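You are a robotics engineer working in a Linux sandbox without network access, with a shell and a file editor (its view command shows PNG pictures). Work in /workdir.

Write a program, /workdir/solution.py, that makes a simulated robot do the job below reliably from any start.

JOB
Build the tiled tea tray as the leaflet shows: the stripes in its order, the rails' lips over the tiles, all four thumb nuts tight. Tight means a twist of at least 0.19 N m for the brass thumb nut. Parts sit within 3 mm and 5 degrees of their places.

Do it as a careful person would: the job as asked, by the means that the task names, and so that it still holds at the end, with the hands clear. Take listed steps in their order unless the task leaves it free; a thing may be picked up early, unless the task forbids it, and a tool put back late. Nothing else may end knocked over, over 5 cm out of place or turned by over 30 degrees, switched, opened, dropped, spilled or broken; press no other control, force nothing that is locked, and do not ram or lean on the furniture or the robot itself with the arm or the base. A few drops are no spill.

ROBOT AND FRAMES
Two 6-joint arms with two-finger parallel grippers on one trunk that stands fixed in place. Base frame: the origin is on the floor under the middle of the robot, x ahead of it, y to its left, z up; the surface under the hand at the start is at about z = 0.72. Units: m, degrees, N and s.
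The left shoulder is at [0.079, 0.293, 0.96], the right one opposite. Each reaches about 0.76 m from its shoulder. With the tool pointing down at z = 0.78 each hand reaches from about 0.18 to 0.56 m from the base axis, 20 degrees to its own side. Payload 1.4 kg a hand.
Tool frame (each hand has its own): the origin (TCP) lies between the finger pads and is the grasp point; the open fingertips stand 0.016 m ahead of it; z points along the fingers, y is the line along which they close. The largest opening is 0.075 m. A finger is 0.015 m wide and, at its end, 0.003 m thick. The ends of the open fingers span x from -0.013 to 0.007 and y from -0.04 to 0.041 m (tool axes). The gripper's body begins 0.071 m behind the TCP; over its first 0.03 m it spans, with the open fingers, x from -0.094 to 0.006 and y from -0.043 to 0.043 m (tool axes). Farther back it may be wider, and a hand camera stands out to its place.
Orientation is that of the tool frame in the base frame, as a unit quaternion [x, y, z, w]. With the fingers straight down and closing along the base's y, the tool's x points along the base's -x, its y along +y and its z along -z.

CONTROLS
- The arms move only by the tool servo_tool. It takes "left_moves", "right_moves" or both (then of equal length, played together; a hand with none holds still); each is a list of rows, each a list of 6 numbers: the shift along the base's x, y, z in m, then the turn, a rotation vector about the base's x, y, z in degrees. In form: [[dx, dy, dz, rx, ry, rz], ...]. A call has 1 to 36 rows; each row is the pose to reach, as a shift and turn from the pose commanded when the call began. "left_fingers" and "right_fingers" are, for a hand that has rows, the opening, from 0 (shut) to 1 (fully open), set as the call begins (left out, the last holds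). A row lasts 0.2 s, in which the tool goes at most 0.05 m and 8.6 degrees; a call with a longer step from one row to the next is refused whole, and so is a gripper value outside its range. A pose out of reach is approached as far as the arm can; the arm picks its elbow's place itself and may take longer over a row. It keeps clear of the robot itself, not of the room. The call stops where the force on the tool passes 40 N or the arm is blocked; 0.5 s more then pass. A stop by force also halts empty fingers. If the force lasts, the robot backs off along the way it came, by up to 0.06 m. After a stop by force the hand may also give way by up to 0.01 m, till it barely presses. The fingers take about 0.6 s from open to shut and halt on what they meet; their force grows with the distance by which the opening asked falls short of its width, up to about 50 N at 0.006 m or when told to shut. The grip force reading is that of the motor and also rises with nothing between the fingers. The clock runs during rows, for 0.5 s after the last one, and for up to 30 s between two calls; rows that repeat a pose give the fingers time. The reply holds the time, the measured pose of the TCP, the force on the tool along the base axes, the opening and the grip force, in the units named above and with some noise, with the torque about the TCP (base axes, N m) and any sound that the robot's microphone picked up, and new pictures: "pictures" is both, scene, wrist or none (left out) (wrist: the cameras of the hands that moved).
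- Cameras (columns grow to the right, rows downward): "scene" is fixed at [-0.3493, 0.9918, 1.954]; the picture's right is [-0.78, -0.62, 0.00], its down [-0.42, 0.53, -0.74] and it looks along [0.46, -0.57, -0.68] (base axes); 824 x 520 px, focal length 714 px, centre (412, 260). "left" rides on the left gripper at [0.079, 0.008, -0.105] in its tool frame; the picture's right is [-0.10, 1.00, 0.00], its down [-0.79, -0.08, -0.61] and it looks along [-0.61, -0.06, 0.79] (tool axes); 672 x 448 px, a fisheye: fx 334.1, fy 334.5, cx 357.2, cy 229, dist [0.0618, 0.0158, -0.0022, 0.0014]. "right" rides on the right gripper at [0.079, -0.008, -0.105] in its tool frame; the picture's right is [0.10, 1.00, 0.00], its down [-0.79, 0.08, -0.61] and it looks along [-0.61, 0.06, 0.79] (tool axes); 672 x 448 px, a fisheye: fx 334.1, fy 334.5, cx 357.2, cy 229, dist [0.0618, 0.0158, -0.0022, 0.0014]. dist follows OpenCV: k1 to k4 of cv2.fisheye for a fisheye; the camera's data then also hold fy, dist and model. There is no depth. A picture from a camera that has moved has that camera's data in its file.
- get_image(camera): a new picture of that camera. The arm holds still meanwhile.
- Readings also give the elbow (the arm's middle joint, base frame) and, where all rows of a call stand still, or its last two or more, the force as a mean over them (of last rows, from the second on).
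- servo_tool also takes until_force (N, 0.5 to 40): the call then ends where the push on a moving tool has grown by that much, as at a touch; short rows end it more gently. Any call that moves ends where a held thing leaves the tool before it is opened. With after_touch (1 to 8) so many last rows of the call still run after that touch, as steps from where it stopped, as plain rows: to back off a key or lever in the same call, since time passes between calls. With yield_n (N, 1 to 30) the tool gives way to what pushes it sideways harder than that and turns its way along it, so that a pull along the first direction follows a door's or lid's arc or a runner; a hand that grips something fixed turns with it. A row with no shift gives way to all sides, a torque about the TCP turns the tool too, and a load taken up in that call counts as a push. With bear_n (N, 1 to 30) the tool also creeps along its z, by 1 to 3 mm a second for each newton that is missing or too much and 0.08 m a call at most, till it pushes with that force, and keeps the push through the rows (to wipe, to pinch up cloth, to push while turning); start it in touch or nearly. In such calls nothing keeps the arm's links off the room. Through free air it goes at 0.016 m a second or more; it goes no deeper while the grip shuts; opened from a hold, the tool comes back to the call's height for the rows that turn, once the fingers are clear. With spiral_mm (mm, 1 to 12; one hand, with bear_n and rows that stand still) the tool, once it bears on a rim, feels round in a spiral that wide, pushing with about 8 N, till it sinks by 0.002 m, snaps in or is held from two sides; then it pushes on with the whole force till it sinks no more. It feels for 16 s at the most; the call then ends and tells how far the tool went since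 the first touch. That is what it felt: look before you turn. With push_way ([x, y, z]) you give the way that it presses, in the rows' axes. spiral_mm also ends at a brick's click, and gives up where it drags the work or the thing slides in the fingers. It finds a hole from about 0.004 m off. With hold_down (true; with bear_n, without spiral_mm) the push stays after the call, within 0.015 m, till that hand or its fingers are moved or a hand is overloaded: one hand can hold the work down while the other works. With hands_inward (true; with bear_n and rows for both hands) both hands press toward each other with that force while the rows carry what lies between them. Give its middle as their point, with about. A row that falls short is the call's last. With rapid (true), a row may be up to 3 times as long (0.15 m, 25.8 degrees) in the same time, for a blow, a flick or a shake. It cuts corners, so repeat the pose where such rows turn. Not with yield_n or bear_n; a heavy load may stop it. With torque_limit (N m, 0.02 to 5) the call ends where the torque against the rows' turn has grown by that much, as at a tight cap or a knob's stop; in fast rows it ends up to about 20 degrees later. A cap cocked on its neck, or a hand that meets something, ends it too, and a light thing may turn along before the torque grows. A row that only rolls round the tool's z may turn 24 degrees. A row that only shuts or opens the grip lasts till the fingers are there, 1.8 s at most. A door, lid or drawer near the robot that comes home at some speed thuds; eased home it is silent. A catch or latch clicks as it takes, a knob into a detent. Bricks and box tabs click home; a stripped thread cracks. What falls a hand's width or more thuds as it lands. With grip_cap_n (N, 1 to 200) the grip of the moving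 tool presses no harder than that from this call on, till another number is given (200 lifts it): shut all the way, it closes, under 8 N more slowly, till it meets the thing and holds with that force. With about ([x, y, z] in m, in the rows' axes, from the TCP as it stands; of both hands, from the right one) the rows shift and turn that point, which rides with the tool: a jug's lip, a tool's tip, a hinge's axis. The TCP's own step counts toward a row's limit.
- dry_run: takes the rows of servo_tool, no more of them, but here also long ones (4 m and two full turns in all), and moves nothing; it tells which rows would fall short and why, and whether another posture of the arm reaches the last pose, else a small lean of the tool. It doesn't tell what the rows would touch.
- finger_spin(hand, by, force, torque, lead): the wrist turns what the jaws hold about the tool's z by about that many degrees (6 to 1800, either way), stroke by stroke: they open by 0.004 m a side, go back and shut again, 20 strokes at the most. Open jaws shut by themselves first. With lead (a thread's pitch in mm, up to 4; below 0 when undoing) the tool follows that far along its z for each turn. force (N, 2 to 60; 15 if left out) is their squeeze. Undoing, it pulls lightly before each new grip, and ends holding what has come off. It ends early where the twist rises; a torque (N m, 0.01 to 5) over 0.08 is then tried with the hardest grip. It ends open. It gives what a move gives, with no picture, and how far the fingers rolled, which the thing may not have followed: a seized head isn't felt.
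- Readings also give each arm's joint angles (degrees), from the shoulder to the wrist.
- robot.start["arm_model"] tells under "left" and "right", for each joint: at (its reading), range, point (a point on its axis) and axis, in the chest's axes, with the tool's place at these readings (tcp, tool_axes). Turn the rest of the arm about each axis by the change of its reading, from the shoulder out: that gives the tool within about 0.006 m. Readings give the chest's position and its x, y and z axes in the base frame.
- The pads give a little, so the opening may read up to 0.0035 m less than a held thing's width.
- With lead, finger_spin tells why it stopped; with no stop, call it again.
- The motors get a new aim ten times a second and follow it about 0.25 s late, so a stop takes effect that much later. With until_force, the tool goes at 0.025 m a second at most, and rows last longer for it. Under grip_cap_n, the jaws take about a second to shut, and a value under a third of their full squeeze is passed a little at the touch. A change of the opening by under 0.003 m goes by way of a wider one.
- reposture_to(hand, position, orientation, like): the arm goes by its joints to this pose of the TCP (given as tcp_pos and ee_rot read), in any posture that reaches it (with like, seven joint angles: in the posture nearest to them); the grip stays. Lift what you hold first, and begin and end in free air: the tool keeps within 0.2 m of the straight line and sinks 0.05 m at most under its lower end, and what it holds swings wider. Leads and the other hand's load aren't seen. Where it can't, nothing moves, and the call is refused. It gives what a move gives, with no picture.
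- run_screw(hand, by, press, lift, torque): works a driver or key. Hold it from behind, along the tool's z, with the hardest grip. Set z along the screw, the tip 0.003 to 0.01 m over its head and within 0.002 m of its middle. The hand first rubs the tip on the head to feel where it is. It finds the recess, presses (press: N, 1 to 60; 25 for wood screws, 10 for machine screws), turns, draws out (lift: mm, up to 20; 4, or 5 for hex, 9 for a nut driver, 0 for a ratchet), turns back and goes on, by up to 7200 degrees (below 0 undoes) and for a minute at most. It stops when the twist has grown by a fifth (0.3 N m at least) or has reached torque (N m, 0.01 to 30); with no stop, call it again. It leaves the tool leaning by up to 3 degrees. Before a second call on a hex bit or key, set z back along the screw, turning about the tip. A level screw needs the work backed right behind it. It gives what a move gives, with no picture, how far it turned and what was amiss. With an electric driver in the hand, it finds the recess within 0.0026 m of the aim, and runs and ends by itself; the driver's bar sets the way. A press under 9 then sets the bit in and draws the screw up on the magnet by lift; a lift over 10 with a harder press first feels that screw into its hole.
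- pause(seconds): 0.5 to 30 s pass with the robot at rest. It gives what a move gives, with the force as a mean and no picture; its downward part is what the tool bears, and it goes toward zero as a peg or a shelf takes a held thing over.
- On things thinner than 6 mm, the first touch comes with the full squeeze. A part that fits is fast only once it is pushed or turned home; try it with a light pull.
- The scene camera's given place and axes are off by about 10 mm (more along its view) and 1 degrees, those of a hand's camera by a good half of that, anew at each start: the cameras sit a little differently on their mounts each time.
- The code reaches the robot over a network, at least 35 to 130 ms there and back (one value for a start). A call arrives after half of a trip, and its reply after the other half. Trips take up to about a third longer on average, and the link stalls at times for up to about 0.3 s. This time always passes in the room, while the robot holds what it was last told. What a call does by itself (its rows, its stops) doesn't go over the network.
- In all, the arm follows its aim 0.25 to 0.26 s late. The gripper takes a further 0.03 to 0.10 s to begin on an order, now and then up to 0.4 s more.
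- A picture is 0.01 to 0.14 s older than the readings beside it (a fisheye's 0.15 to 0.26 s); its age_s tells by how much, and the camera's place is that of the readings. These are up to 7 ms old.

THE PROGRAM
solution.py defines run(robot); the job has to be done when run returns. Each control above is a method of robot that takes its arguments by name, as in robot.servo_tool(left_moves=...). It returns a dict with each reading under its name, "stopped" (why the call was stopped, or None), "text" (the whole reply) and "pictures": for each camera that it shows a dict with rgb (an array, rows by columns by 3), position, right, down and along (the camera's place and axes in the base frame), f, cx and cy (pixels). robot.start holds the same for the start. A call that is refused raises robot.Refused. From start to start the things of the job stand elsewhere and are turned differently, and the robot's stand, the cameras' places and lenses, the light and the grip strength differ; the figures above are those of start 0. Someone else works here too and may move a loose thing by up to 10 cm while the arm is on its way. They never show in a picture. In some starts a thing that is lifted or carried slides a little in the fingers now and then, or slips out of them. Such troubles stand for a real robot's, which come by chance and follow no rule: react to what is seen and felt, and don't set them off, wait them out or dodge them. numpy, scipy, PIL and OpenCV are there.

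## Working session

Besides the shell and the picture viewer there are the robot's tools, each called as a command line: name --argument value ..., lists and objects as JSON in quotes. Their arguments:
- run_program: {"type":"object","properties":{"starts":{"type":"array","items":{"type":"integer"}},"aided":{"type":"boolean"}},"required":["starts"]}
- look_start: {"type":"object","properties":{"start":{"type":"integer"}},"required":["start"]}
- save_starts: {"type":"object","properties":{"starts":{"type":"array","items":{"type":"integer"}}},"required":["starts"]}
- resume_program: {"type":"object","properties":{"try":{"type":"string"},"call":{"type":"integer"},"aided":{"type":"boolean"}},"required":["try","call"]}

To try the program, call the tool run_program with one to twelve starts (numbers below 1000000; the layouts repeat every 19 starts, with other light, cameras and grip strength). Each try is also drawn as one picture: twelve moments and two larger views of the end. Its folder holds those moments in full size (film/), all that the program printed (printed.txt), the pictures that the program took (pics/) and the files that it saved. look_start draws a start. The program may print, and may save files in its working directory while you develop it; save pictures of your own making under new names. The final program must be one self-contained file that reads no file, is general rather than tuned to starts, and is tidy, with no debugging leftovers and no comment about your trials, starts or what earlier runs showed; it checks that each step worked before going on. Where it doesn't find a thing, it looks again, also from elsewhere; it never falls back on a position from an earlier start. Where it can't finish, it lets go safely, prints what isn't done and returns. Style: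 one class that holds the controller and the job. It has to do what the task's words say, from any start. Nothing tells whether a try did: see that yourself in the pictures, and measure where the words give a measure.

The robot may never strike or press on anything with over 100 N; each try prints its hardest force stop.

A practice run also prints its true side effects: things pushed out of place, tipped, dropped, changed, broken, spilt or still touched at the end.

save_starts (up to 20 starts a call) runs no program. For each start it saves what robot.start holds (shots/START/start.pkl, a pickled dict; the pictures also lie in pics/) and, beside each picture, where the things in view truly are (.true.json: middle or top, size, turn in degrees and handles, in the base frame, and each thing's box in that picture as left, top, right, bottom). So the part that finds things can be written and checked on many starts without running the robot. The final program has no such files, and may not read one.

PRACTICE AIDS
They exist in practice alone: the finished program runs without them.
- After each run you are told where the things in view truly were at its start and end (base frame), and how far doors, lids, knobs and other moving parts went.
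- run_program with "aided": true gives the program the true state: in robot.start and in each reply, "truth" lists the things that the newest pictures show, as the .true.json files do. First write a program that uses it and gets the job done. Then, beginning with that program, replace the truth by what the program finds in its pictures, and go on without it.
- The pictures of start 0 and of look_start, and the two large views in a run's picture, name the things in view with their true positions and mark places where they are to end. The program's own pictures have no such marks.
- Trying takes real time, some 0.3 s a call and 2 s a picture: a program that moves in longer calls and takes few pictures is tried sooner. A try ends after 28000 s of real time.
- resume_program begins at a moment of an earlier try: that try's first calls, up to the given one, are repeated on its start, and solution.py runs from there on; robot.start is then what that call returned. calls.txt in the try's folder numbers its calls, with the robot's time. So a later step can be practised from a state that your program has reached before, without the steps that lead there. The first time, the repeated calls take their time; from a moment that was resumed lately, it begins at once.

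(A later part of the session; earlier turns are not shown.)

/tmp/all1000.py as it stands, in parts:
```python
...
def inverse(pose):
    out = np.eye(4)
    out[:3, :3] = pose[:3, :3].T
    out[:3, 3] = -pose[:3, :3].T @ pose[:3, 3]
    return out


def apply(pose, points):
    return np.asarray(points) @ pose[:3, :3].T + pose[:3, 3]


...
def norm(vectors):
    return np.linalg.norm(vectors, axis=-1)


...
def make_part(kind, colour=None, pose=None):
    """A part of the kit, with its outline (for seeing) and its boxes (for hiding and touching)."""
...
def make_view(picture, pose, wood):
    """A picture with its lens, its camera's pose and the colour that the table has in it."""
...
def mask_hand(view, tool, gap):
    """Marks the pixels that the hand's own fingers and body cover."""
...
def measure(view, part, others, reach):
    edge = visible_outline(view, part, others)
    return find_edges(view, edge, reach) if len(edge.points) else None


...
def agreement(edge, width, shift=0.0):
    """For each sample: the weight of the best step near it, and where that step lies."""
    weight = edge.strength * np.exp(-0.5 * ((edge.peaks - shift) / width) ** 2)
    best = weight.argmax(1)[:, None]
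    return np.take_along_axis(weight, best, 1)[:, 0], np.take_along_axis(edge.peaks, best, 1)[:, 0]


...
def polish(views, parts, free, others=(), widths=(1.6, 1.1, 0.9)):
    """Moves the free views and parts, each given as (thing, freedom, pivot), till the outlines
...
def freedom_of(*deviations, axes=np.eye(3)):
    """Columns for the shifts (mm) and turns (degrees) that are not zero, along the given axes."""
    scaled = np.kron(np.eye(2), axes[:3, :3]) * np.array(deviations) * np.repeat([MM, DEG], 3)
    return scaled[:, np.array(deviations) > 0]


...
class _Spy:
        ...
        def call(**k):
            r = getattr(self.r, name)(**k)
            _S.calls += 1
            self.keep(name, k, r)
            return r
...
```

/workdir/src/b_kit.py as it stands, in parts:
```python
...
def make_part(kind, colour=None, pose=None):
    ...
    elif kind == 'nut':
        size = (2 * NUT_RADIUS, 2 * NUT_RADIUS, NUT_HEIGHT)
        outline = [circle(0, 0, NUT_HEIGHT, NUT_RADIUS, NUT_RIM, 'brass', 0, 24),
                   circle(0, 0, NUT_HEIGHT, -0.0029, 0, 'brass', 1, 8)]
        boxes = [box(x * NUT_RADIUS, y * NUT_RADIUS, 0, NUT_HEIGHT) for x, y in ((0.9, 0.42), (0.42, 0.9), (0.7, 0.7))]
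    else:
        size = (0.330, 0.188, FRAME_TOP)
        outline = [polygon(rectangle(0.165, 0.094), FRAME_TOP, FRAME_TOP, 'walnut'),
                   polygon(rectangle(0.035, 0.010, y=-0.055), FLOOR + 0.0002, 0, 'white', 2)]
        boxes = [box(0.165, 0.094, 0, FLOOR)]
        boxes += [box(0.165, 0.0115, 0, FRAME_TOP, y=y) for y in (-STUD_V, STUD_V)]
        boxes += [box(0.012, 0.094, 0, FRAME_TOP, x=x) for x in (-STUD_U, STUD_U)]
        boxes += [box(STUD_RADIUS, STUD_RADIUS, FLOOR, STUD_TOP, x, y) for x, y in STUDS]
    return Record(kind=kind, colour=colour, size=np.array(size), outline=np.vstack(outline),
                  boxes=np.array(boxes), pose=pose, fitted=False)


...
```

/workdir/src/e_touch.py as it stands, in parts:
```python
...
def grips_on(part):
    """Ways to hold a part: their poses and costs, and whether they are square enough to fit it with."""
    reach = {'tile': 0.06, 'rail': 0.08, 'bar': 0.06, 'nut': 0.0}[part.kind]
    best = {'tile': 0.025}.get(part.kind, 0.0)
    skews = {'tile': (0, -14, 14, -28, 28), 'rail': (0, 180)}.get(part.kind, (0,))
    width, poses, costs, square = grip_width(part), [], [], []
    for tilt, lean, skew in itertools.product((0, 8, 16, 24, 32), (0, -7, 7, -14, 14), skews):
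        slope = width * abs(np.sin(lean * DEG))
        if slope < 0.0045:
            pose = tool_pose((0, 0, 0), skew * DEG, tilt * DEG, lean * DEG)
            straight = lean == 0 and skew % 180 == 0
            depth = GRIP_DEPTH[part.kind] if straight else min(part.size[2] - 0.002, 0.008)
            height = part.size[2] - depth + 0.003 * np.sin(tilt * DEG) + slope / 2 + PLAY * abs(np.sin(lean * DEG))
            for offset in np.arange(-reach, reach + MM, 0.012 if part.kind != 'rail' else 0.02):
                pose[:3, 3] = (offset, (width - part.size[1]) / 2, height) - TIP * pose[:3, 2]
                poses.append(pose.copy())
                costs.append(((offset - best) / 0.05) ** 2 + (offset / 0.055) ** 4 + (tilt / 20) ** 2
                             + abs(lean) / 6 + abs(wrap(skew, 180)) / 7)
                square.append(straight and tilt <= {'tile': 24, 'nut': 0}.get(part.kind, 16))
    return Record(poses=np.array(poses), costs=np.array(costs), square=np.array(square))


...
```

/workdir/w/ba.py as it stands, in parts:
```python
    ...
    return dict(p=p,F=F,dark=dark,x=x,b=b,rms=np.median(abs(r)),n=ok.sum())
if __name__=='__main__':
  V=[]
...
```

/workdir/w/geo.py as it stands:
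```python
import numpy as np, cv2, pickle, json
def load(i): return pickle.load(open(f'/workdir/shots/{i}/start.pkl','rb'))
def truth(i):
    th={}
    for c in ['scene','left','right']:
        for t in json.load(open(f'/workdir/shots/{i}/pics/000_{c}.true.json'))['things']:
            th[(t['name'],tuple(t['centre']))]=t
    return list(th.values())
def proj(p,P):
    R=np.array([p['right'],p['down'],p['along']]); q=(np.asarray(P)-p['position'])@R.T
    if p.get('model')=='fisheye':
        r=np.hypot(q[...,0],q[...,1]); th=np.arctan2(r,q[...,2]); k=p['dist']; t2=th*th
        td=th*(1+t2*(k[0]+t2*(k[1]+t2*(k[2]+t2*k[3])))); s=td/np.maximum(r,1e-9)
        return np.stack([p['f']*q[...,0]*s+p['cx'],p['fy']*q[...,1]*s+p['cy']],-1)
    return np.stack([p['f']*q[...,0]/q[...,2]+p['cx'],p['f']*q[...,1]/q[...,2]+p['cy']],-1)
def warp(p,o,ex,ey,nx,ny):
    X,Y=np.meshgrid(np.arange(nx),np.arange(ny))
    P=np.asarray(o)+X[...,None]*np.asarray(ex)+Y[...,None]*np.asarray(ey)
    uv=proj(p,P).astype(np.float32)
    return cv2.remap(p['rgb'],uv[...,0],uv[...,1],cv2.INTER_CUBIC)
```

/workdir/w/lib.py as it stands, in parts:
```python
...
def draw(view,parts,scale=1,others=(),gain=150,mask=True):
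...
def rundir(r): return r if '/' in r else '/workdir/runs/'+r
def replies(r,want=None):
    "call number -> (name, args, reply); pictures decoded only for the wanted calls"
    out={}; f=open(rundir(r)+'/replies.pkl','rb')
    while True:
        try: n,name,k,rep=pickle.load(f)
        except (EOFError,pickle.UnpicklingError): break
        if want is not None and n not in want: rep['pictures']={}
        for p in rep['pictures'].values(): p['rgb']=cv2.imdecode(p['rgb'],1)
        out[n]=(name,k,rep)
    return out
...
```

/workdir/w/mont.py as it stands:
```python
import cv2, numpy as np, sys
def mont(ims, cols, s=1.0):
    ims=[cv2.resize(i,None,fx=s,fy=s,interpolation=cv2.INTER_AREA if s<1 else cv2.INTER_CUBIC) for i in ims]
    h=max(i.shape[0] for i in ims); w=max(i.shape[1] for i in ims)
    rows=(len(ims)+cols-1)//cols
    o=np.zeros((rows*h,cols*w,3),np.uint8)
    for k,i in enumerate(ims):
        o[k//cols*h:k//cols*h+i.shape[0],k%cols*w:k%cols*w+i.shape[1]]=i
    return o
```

```bash
cd /workdir && sed -n '/stock/,$p' runs/007_start18/log.txt | cut -c1-250 | head -16; echo; sed -n '/stock/,$p' runs/007_start6/log.txt | cut -c1-250 | head -48; grep TILE runs/007_start6/log.txt
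```

```text
  26  100.4 stock 20 missing []
  26  100.4 PLAN tile-white [345.4 368.3 727.2 -0.1] left cost 0.09 off 24.00 rot [0.0 0.0 0.0] spot None
  27  133.4    . l [355.0 365.2 774.8 0.7] lag [-0.5 -0.9 1.0 -0.2 0.3 0.1] F [-2.0 0.5 1.5] gap 40.9   PIC 
  27  133.4 look [0.1 0.1 1.4 0.1 -0.5 0.2] fix [0.1 0.1 1.4] board 0:0.85/20 1:0.62/18 focus 0.86 [344.9 367.9 727.8 0.0] tilt 0.73
  28  135.3    . l [354.0 365.7 749.2 0.8] lag [-0.4 0.0 0.9 0.2 0.3 0.3] F [-1.8 -0.9 1.6] gap 40.9    
  29  136.2    . l [353.9 365.7 749.2 0.8] lag [-0.5 0.0 0.9 0.2 0.3 0.3] F [-1.0 -1.0 0.7] gap 40.9   PIC 
  29  136.2 look [-0.9 -1.3 -0.5 0.4 -0.0 0.0] fix [-0.5 -1.1 0.8] board 0:0.81/17 1:0.39/14 focus 0.78 [344.7 367.7 727.7 0.2] tilt 0.72
  30  137.4    . l [354.9 366.7 747.5 0.6] lag [-0.6 -0.0 0.7 0.4 0.1 0.1] F [1.2 -0.1 -0.5] gap 40.9    
  31  138.8    . l [354.7 366.9 747.3 0.7] lag [-0.8 0.2 0.5 -0.0 0.1 0.2] F [0.0 0.1 0.0] gap 29.1    
  31  138.8 gripped tile-white gap 29.10 of 30.00
  32  140.4    . l [355.1 367.6 771.8 0.7] lag [-0.0 0.4 -1.3 0.0 -0.1 -0.0] F [-0.3 0.0 -2.3] gap 29.1   PIC 
  32  140.4 look [0.4 0.3 -0.1 0.1 -0.0 -0.1] fix [-0.3 -1.0 0.7] board 0:0.64/21 1:0.41/18 held 0.67 [23.5 0.1 20.5] [-0.0 -0.5 -0.1]
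  33  142.5    . l [392.3 250.8 815.4 0.7] lag [0.0 0.0 0.0 0.0 0.0 0.0] F [5.0 -1.1 -1.5] gap 0.3 stopped in row 7 (left hand): the held thing left the tool; the commanded pose is now the measured one  PIC 
  33  142.5 Traceback (most recent call last):
  File "solution.py", line 1590, in run
    (MAIN or TrayBuilder.build)(b)

  26  102.0 stock 20 missing []
  26  102.0 PLAN tile-white [350.5 364.6 727.8 -0.7] left cost 0.09 off 24.00 rot [0.0 0.0 0.0] spot None
  27  134.9    . l [355.7 364.7 773.8 -4.5] lag [-0.2 -1.1 -0.5 0.0 0.1 0.1] F [-0.5 0.3 1.5] gap 41.3   PIC 
  27  134.9 look [-0.5 0.2 0.6 -0.0 0.1 0.2] fix [-0.5 0.2 0.6] board 0:0.84/21 1:0.80/20 focus 0.88 [350.6 364.5 727.9 -0.7] tilt 0.68
  28  136.7    . l [356.0 365.3 749.7 -4.8] lag [-0.2 -0.1 0.9 0.1 0.3 -0.1] F [0.3 -0.4 2.1] gap 41.3    
  29  137.7    . l [356.0 365.3 749.7 -4.8] lag [-0.2 -0.1 0.9 0.1 0.5 -0.1] F [-0.3 -0.4 1.3] gap 41.3   PIC 
  29  137.7 look [0.2 -1.3 0.3 0.2 -0.1 -0.2] fix [-0.4 -1.0 1.0] board 0:0.64/19 1:0.66/16 focus 0.79 [350.9 364.5 728.1 -0.7] tilt 0.48
  30  138.9    . l [356.9 365.9 747.4 -4.5] lag [0.4 -0.7 0.6 0.0 0.2 0.0] F [3.5 -1.2 -0.8] gap 41.3    
  31  139.9    . l [356.3 366.4 747.4 -4.5] lag [0.3 -0.8 0.3 -0.0 -0.1 0.1] F [0.8 -0.1 -1.1] gap 41.3    
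  32  141.2    . l [356.2 366.5 747.4 -4.6] lag [0.2 -0.7 0.3 0.1 -0.0 -0.0] F [-0.2 -0.3 0.4] gap 29.4    
  32  141.2 gripped tile-white gap 29.40 of 30.00
  33  142.8    . l [357.3 366.6 771.4 -4.6] lag [0.6 -0.2 -1.8 -0.0 -0.3 0.0] F [0.5 -0.7 -2.3] gap 29.4   PIC 
  33  142.8 look [0.1 0.3 -0.0 0.1 0.1 0.0] fix [-0.3 -0.8 0.9] board 0:0.61/22 1:0.66/19 held 0.82 [23.7 0.1 20.6] [0.1 -0.5 0.2]
  34  146.6    . l [396.9 121.4 771.5 -4.4] lag [-0.0 -0.4 -0.1 -0.0 -0.2 -0.1] F [-0.2 0.2 0.0] gap 29.4   PIC 
  34  146.6 look [-1.3 -0.3 0.6 -0.0 -0.4 0.1] fix [-1.3 -0.3 0.6] board 0:0.86/30 1:0.61/20 2:0.31/16 3:0.83/10 4:0.80/7 held 0.78 [23.8 0.1 20.7] [0.1 -0.4 0.1]
  35  148.2    . l [397.6 122.1 758.1 -4.3] lag [-0.5 0.2 0.3 0.2 -0.0 0.2] F [-2.1 0.9 -0.4] gap 29.4    
  36  149.1    . l [399.1 121.0 757.4 -4.7] lag [0.5 -0.7 -0.1 0.0 -0.1 0.0] F [1.1 -0.9 -1.1] gap 29.4    
  37  150.1    . l [398.3 121.9 757.0 -4.7] lag [0.6 -0.7 -0.9 0.0 -0.1 -0.1] F [1.5 -1.3 -2.2] gap 29.4    
  38  151.1    . l [398.2 121.9 757.0 -4.7] lag [0.5 -0.7 -0.9 0.0 -0.1 -0.1] F [0.9 -0.7 -1.1] gap 29.4   PIC 
  38  151.1 look [-0.2 -0.3 -0.2 0.1 -0.1 -0.1] fix [-1.4 -0.6 0.4] board 0:0.87/32 1:0.69/17 2:0.32/16 3:0.84/10 4:0.75/7 held 0.83 [23.6 0.1 20.6] [0.1 -0.2 0.2]
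  38  151.1 line_up [-0.3 0.2 1.0 -0.1 0.3 0.2]
  39  152.6    . l [397.8 122.3 756.7 -4.8] lag [0.1 -0.3 -1.2 -0.0 -0.2 -0.3] F [2.6 -1.9 -1.9] gap 36.3    
  40  153.9    . l [398.1 122.6 774.5 -4.7] lag [-0.2 0.2 -2.1 0.0 0.1 0.1] F [0.9 0.8 -1.7] gap 36.3   PIC 
  40  153.9 look [-0.3 -0.3 0.1 0.0 0.0 0.0] fix [-1.8 -0.9 0.5] board 0:0.86/35 1:0.66/19 2:0.37/16 3:0.85/10 4:0.82/7 focus 0.86 [384.8 108.4 729.6 0.3] tilt 0.35
  40  153.9 TILE 0 [0.6 -0.7 -0.4 0.2 0.3 1.0]
  40  153.9 PLAN tile-grey [348.1 277.3 727.9 -0.5] left cost 0.08 off 24.00 rot [0.0 0.0 0.0] spot None
  41  157.4    . l [352.7 280.7 774.9 -4.3] lag [-2.1 -2.3 -0.3 0.0 0.2 0.0] F [-1.1 0.4 2.3] gap 27.4   PIC 
  41  157.4 look [-0.0 0.2 0.8 0.0 0.0 0.3] fix [-0.0 0.2 0.8] board 0:0.91/43 1:0.86/23 4:0.65/14 focus 0.84 [349.8 276.7 727.5 -0.6] tilt 1.24
  42  159.3    . l [354.3 279.9 749.9 -4.7] lag [-1.8 -2.0 0.7 -0.1 0.0 0.1] F [-0.8 0.1 1.6] gap 27.4    
  43  160.2    . l [354.3 279.9 749.9 -4.7] lag [-1.8 -2.0 0.7 -0.1 0.0 0.1] F [-2.4 1.0 2.0] gap 27.4   PIC 
  43  160.2 look [-0.6 -0.4 0.2 0.0 -0.1 -0.0] fix [-0.7 -0.1 1.0] board 0:0.90/35 1:0.88/23 4:0.41/9 focus 0.80 [350.2 276.4 727.0 -0.5] tilt 1.21
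  44  161.5    . l [357.0 282.2 747.5 -4.7] lag [-1.8 -1.9 0.7 0.1 0.4 0.1] F [-1.7 0.2 0.8] gap 27.4    
  45  162.8    . l [357.3 282.3 747.0 -4.5] lag [-1.5 -1.8 0.2 0.1 0.4 0.2] F [-1.9 -0.6 1.4] gap 15.2    
  45  162.8 gripped tile-grey gap 15.20 of 16.00
  46  164.4    . l [357.4 281.7 770.8 -4.7] lag [-0.4 -0.8 -2.0 -0.0 -0.2 -0.1] F [-0.7 0.0 -2.0] gap 15.2   PIC 
  46  164.4 look [0.6 -0.4 -0.5 -0.0 0.0 -0.2] fix [-0.1 -0.5 0.5] board 0:0.89/40 1:0.87/23 4:0.60/14 held 0.79 [23.2 0.1 21.5] [0.0 -0.4 0.4]
  47  167.9    . l [397.5 96.9 773.9 -4.3] lag [0.4 -0.2 1.3 -0.2 0.0 -0.2] F [-0.7 -0.4 -0.3] gap 15.2   PIC 
  47  167.9 look [-0.4 0.8 0.5 0.0 -0.4 0.2] fix [-0.4 0.8 0.5] board 0:0.86/31 1:0.74/27 2:0.34/16 3:0.85/10 4:0.71/6 held 0.84 [23.2 0.2 21.2] [-0.0 -0.6 0.5]
  48  169.6    . l [397.9 96.4 758.3 -4.3] lag [0.6 0.1 -0.1 -0.2 -0.2 -0.1] F [-1.3 0.5 0.3] gap 15.2    
  49  170.5    . l [397.5 97.2 758.5 -4.3] lag [0.9 -1.0 -0.0 -0.2 -0.2 -0.2] F [1.4 -0.4 0.1] gap 15.2    
  50  171.5    . l [397.9 98.3 758.7 -4.2] lag [1.5 -0.9 0.3 -0.1 -0.3 -0.2] F [4.5 -2.9 -3.0] gap 15.2    
  51  172.4    . l [397.5 98.4 758.3 -4.1] lag [1.8 -0.8 0.2 -0.1 -0.2 -0.0] F [-2.3 1.1 0.7] gap 15.2    
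  52  173.4    . l [397.5 98.4 758.3 -4.1] lag [1.8 -0.8 0.2 -0.1 -0.2 -0.0] F [-1.6 1.1 0.7] gap 15.2   PIC 
  52  173.4 look [-1.1 -1.4 -0.2 -0.1 -0.2 -0.2] fix [-1.4 -0.6 0.4] board 0:0.86/29 1:0.68/24 2:0.40/16 3:0.83/10 4:0.68/2 held 0.82 [23.0 0.1 21.2] [-0.0 -0.2 0.3]
  52  173.4 line_up [0.4 1.3 0.5 0.0 0.5 -0.1]
  53  174.7    . l [397.7 99.0 758.4 -4.1] lag [1.4 -1.3 -0.2 -0.1 -0.4 0.0] F [-2.1 1.4 0.1] gap 15.2    
  54  175.6    . l [397.5 99.5 758.7 -3.8] lag [0.7 -1.3 -0.2 -0.1 -0.5 0.3] F [-1.9 0.5 -0.3] gap 15.2    
  55  176.6    . l [398.1 99.6 759.7 -4.2] lag [0.7 -1.2 0.7 -0.0 -0.3 0.3] F [-2.2 0.7 0.8] gap 15.2    
  40  153.9 TILE 0 [0.6 -0.7 -0.4 0.2 0.3 1.0]
  59  181.3 TILE 1 [0.4 -0.2 -1.0 0.1 0.9 0.1]
  80  210.1 TILE 2 [0.1 0.1 -1.3 0.4 0.9 -0.0]
```

```bash
cd /workdir && cat > w/v.py <<'E'
"python w/v.py run call[:x0,y0,w,h] ... [-s scale] [-n]  -> w/a.png"
from lib import *
def looks(run):
    out={}; f=open(rundir(run)+'/looks.pkl','rb')
    while True:
        try: r=pickle.load(f); out[r[0]]=r
        except EOFError: return out
def look_view(run,n,R=None,L=None):
    R=R or replies(run,[n]); L=L or looks(run)
    _,side,pose,wood,tool,gap,things=L[n]
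    view=make_view(R[n][2]['pictures'][side],pose,wood); mask_hand(view,tool,gap)
    return view,[make_part(k,c,p) for k,c,p in things],tool
if __name__=='__main__':
    a=sys.argv[1:]; scale=1.4; plain='-n' in a; cols=2
    if plain: a.remove('-n')
    if '-s' in a: i=a.index('-s'); scale=float(a[i+1]); del a[i:i+2]
    if '-c' in a: i=a.index('-c'); cols=int(a[i+1]); del a[i:i+2]
    ims=[]; run=None
    for c in a:
        if 'start' in c: run=c; continue
        n=int(c.split(':')[0]); R=replies(run,[n]); L=looks(run) if os.path.exists(rundir(run)+'/looks.pkl') else {}
        if n in L:
            view,parts,tool=look_view(run,n,R,L); im=draw(view,[] if plain else parts,scale,mask=False,gain=120)
        else: im=cv2.resize(list(R[n][2]['pictures'].values())[0]['rgb'][...,::-1],None,fx=scale,fy=scale,interpolation=cv2.INTER_CUBIC)
        if ':' in c:
            x,y,w,h=[int(int(v)*scale) for v in c.split(':')[1].split(',')]; im=im[y:y+h,x:x+w]
        im=np.ascontiguousarray(im); cv2.putText(im,str(n),(5,20),0,.7,(255,0,255),2); ims.append(im)
    cv2.imwrite('w/a.png',mont(ims,min(cols,len(ims))))
E
python w/v.py 007_start6 47 52 43 80
```

```text
(no output)
```

View /workdir/w/a.png

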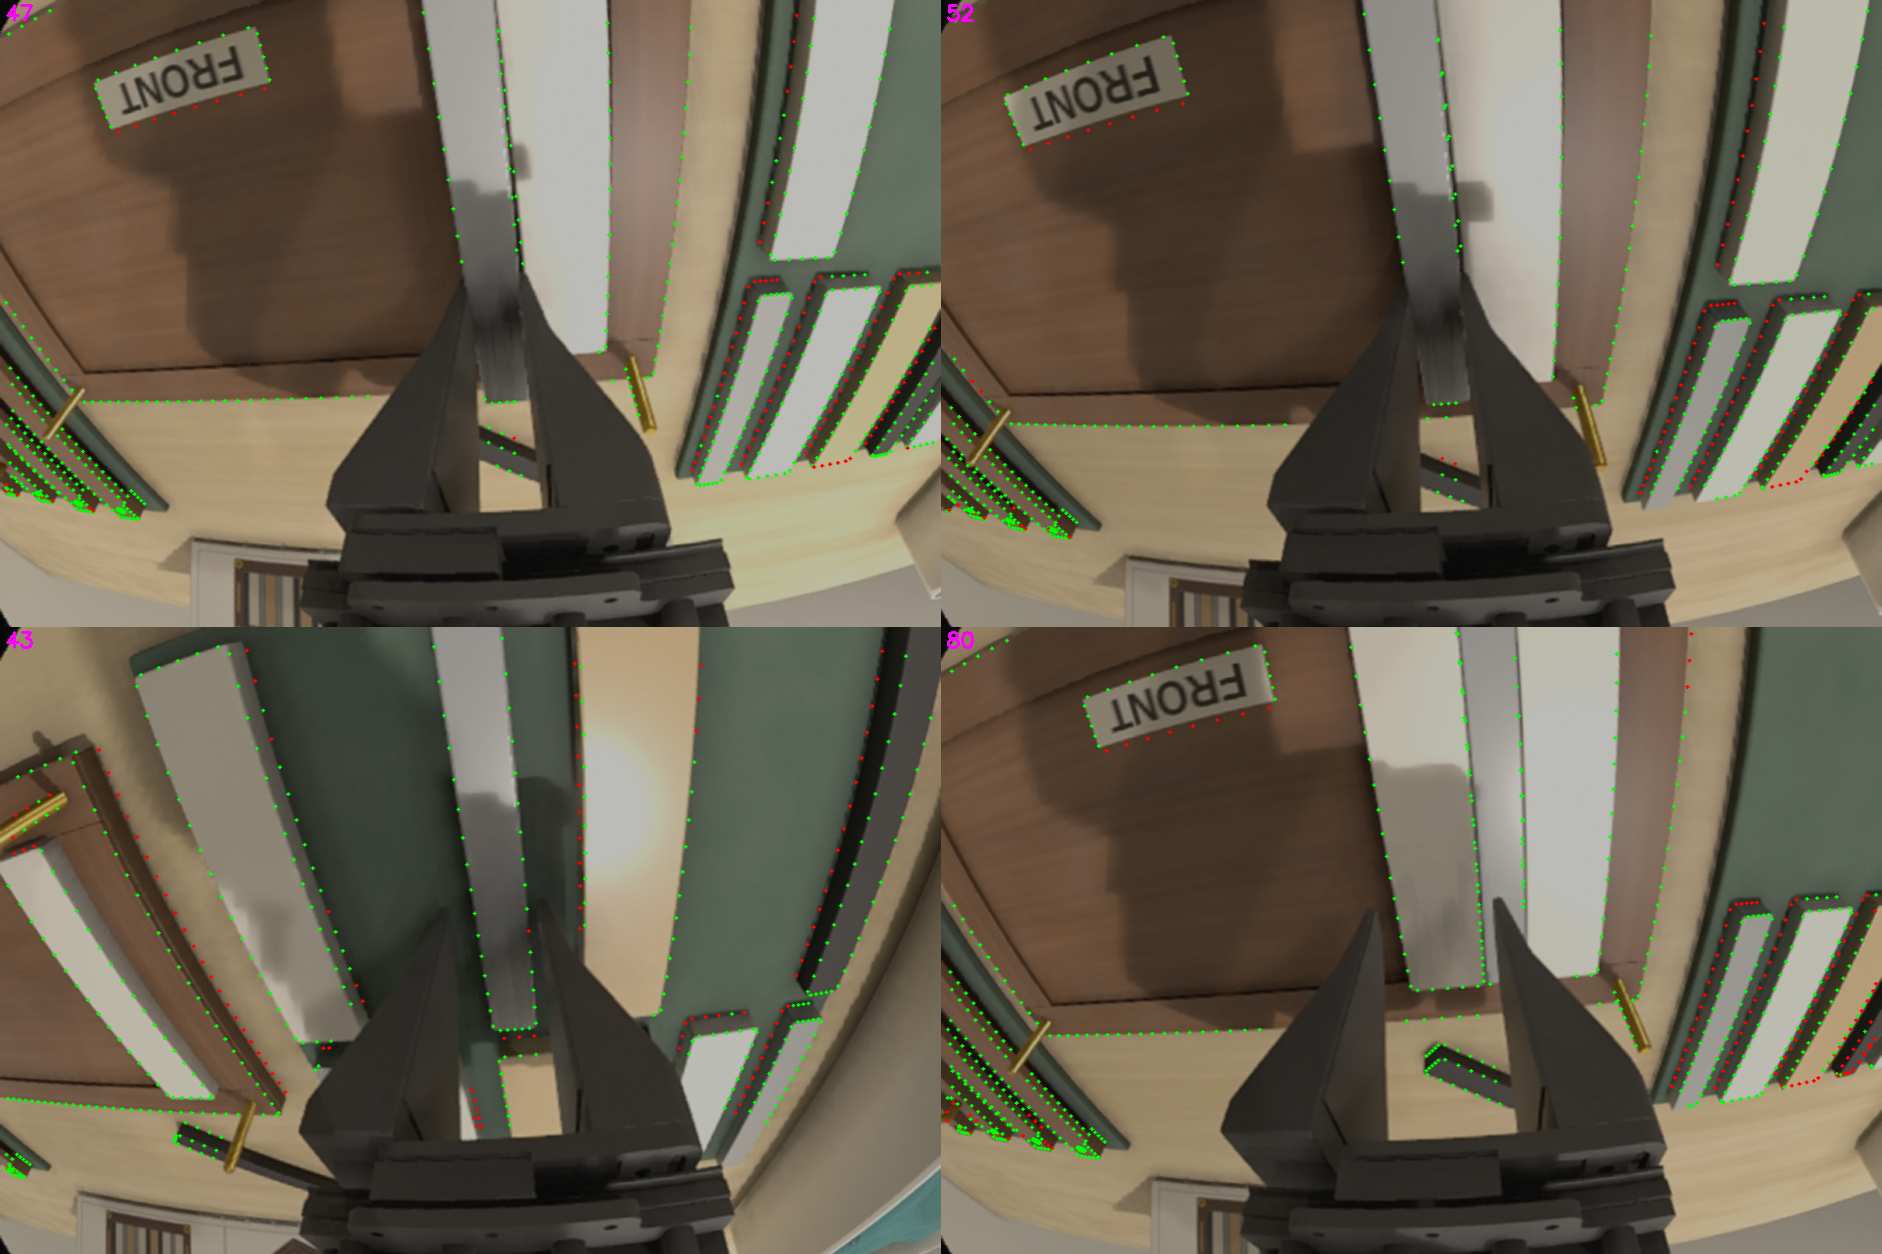

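```bash
cd /workdir && cat > w/u3.py <<'E'
from v import *
import collections
acc=collections.defaultdict(list)
for run in sys.argv[1:]:
    L=looks(run); R=replies(run,list(L))
    for n in L:
        view,parts,tool=look_view(run,n,R,L); board=parts[0]
        if norm(tool[:2,3]-board.pose[:2,3])>.2: continue
        f=freedom_of(3,3,3,.6,.6,.6)
        polish([view],[board],[(view,f,tool[:3,3])],parts[1:])
        e=measure(view,board,parts[1:],4); w,o=agreement(e,2.0)
        P=apply(inverse(board.pose),e.points); I=e.inward@board.pose[:3,:3]
        for p,i,g,ww,oo,sl,inw in zip(P,I,e.groups,w,o,e.slope,e.inward):
            if ww>.3: acc[(int(g),tuple(np.round(-i).astype(int).tolist()) if g!=4 else (int(np.sign(p[0])),int(np.sign(p[1]))))].append((oo,oo/abs(sl@inw)*1000))
for k in sorted(acc): a=np.array(acc[k]); print(k,len(a),'px %.2f mm %.2f sd %.2f'%(np.median(a[:,0]),np.median(a[:,1]),a[:,0].std()))
E
python w/u3.py 007_start6; python w/v.py 007_start6 80:440,0,130,330 47:50,0,170,120 -s 3.5 -n
```

```text
(0, (0, -1, 0)) 40 px 0.48 mm 0.25 sd 0.35
(0, (0, 1, 0)) 327 px -0.09 mm -0.10 sd 0.15
(1, (-1, 0, 0)) 203 px 0.20 mm 0.11 sd 0.39
(1, (1, 0, 0)) 95 px 0.31 mm 0.52 sd 0.55
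(2, (0, -1, 0)) 96 px -0.34 mm -0.15 sd 0.11
(2, (0, 1, 0)) 3 px -2.95 mm -1.62 sd 0.06
(3, (-1, 0, 0)) 60 px -0.11 mm -0.05 sd 0.11
(3, (1, 0, 0)) 60 px -0.05 mm -0.04 sd 0.11
(4, (-1, 1)) 43 px -0.05 mm -0.03 sd 0.15
(4, (1, 1)) 28 px 0.51 mm 0.42 sd 0.34
```

View /workdir/w/a.png

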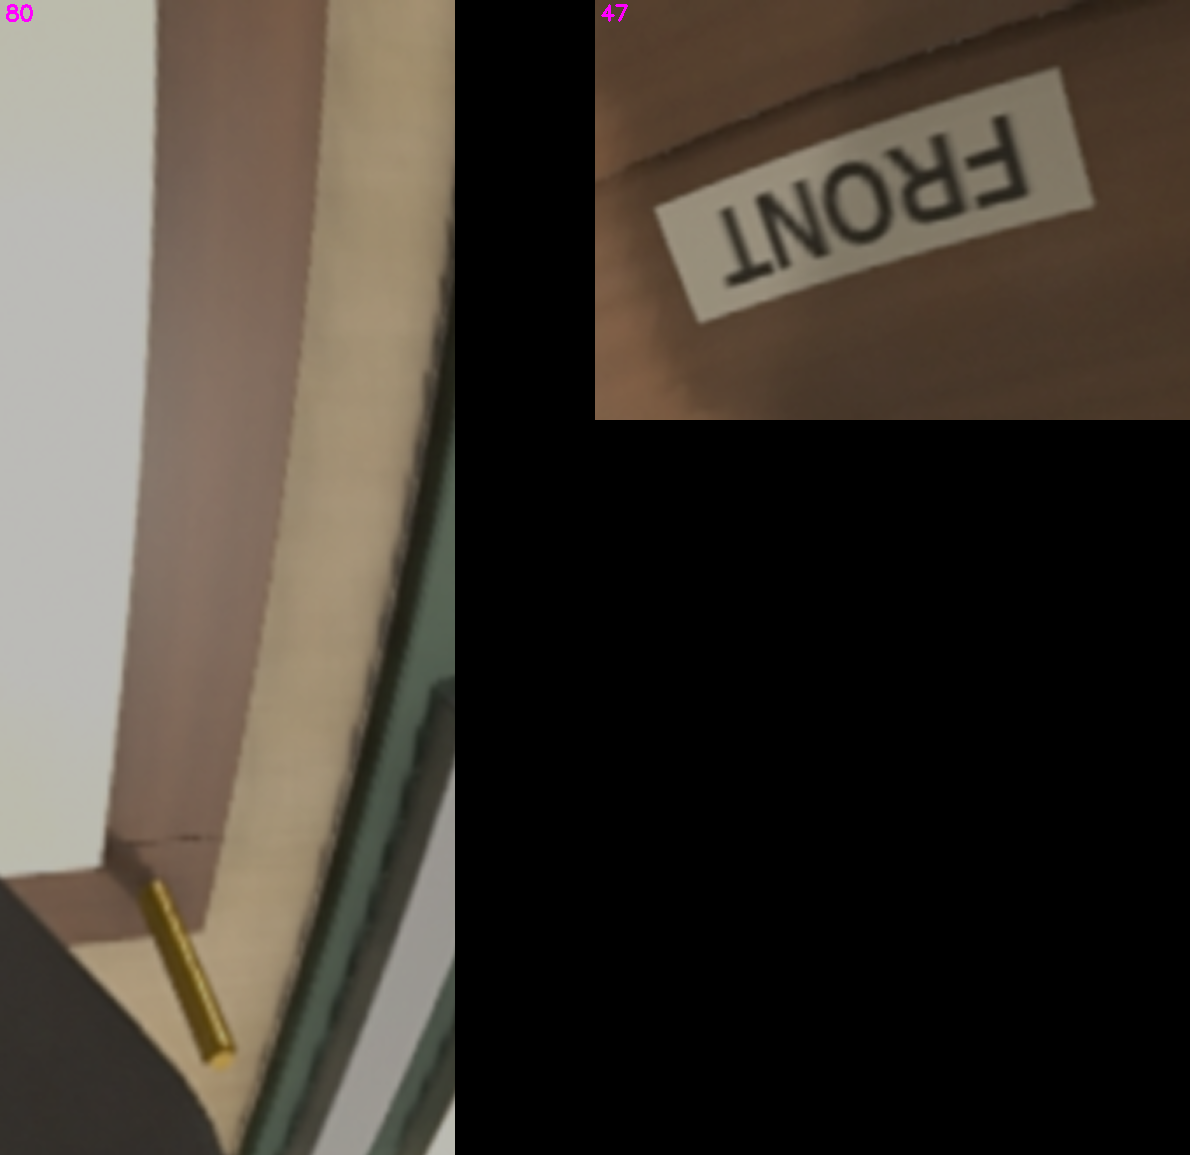

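```bash
cd /workdir && sed -i "s/rectangle(0.035, 0.010, y=-0.055)/rectangle(0.035, 0.009, y=-0.056)/" src/b_kit.py && sed -i "s/best = {'tile': 0.025}/best = {'tile': -0.02}/" src/e_touch.py && python w/u3.py 007_start6 && python - <<'E'
import sys; sys.path.insert(0,'w')
from lib import *
for run,ns in (('007_start18',(31,32,33)),('007_start6',(32,33,34,45,47))):
    R=replies(run,[])
    for n in ns: print(run,n,R[n][2]['left_finger_force'],R[n][2]['left_finger_gap'],R[n][2]['left_moment'])
R=replies('007_start18',[]); print(np.array(R[33][1]['left_moves']).round(3)); print(R[33][2]['text'][:300])
E
python w/v.py 007_start18 32 33 -s 1.2
```

```text
(0, (0, -1, 0)) 39 px 0.65 mm 0.32 sd 0.32
(0, (0, 1, 0)) 327 px -0.10 mm -0.11 sd 0.15
(1, (-1, 0, 0)) 204 px 0.19 mm 0.11 sd 0.42
(1, (1, 0, 0)) 94 px 0.34 mm 0.58 sd 0.51
(2, (0, -1, 0)) 96 px -0.15 mm -0.07 sd 0.12
(2, (0, 1, 0)) 96 px 0.20 mm 0.09 sd 0.14
(3, (-1, 0, 0)) 60 px -0.11 mm -0.05 sd 0.10
(3, (1, 0, 0)) 60 px -0.11 mm -0.08 sd 0.11
(4, (-1, 1)) 43 px -0.06 mm -0.03 sd 0.15
(4, (1, 1)) 28 px 0.58 mm 0.47 sd 0.35
007_start18 31 52.0 0.0291 [0.02, 0.02, 0.03]
007_start18 32 52.2 0.0291 [0.01, -0.01, 0.03]
007_start18 33 27.2 0.0003 [0.01, 0.01, 0.03]
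007_start6 32 53.1 0.0294 [0.0, 0.05, 0.0]
007_start6 33 53.4 0.0294 [0.01, -0.03, 0.0]
007_start6 34 53.0 0.0294 [0.0, -0.01, -0.03]
007_start6 45 53.1 0.0152 [-0.01, -0.02, -0.01]
007_start6 47 53.2 0.0152 [-0.03, 0.01, -0.03]
[[ 0.    0.    0.04 -0.   -0.1  -0.  ]
 [ 0.    0.    0.04 -0.   -0.1  -0.  ]
 [ 0.02 -0.03  0.04  0.31 -0.27  0.1 ]
 [ 0.03 -0.07  0.04  0.61 -0.44  0.2 ]
 [ 0.04 -0.11  0.04  0.92 -0.6   0.3 ]
 [ 0.04 -0.15  0.04  1.23 -0.77  0.4 ]
 [ 0.04 -0.19  0.04  1.54 -0.93  0.49]
 [ 0.03 -0.24  0.04  1.84 -1.09  0.59]
 [ 0.03 -0.24  0.04  1.84 -1.09  0.59]
 [ 0.03 -0.24  0.02  1.84 -1.1   0.59]
 [ 0.03 -0.24 -0.    1.84 -1.11  0.59]
 [ 0.03 -0.24 -0.    1.84 -1.11  0.59]
 [ 0.03 -0.24 -0.    1.84 -1.11  0.59]
 [ 0.03 -0.24 -0.    1.84 -1.11  0.59]]
t: 142.5
left_tcp_pos: [0.3923, 0.2508, 0.8154]
left_ee_rot: [-0.006, 1.0, 0.01, -0.021]
left_force: [5.0, -1.1, -1.5]
left_moment: [0.01, 0.01, 0.03]
left_finger_gap: 0.0003
left_finger_force: 27.2
left_joint angles: [7.7, 34.6, 0.0, 98.5, 49.4, 90.8, 8.4]
left_elbow: [0.2303, 0.2757, 1.1744]
right
```

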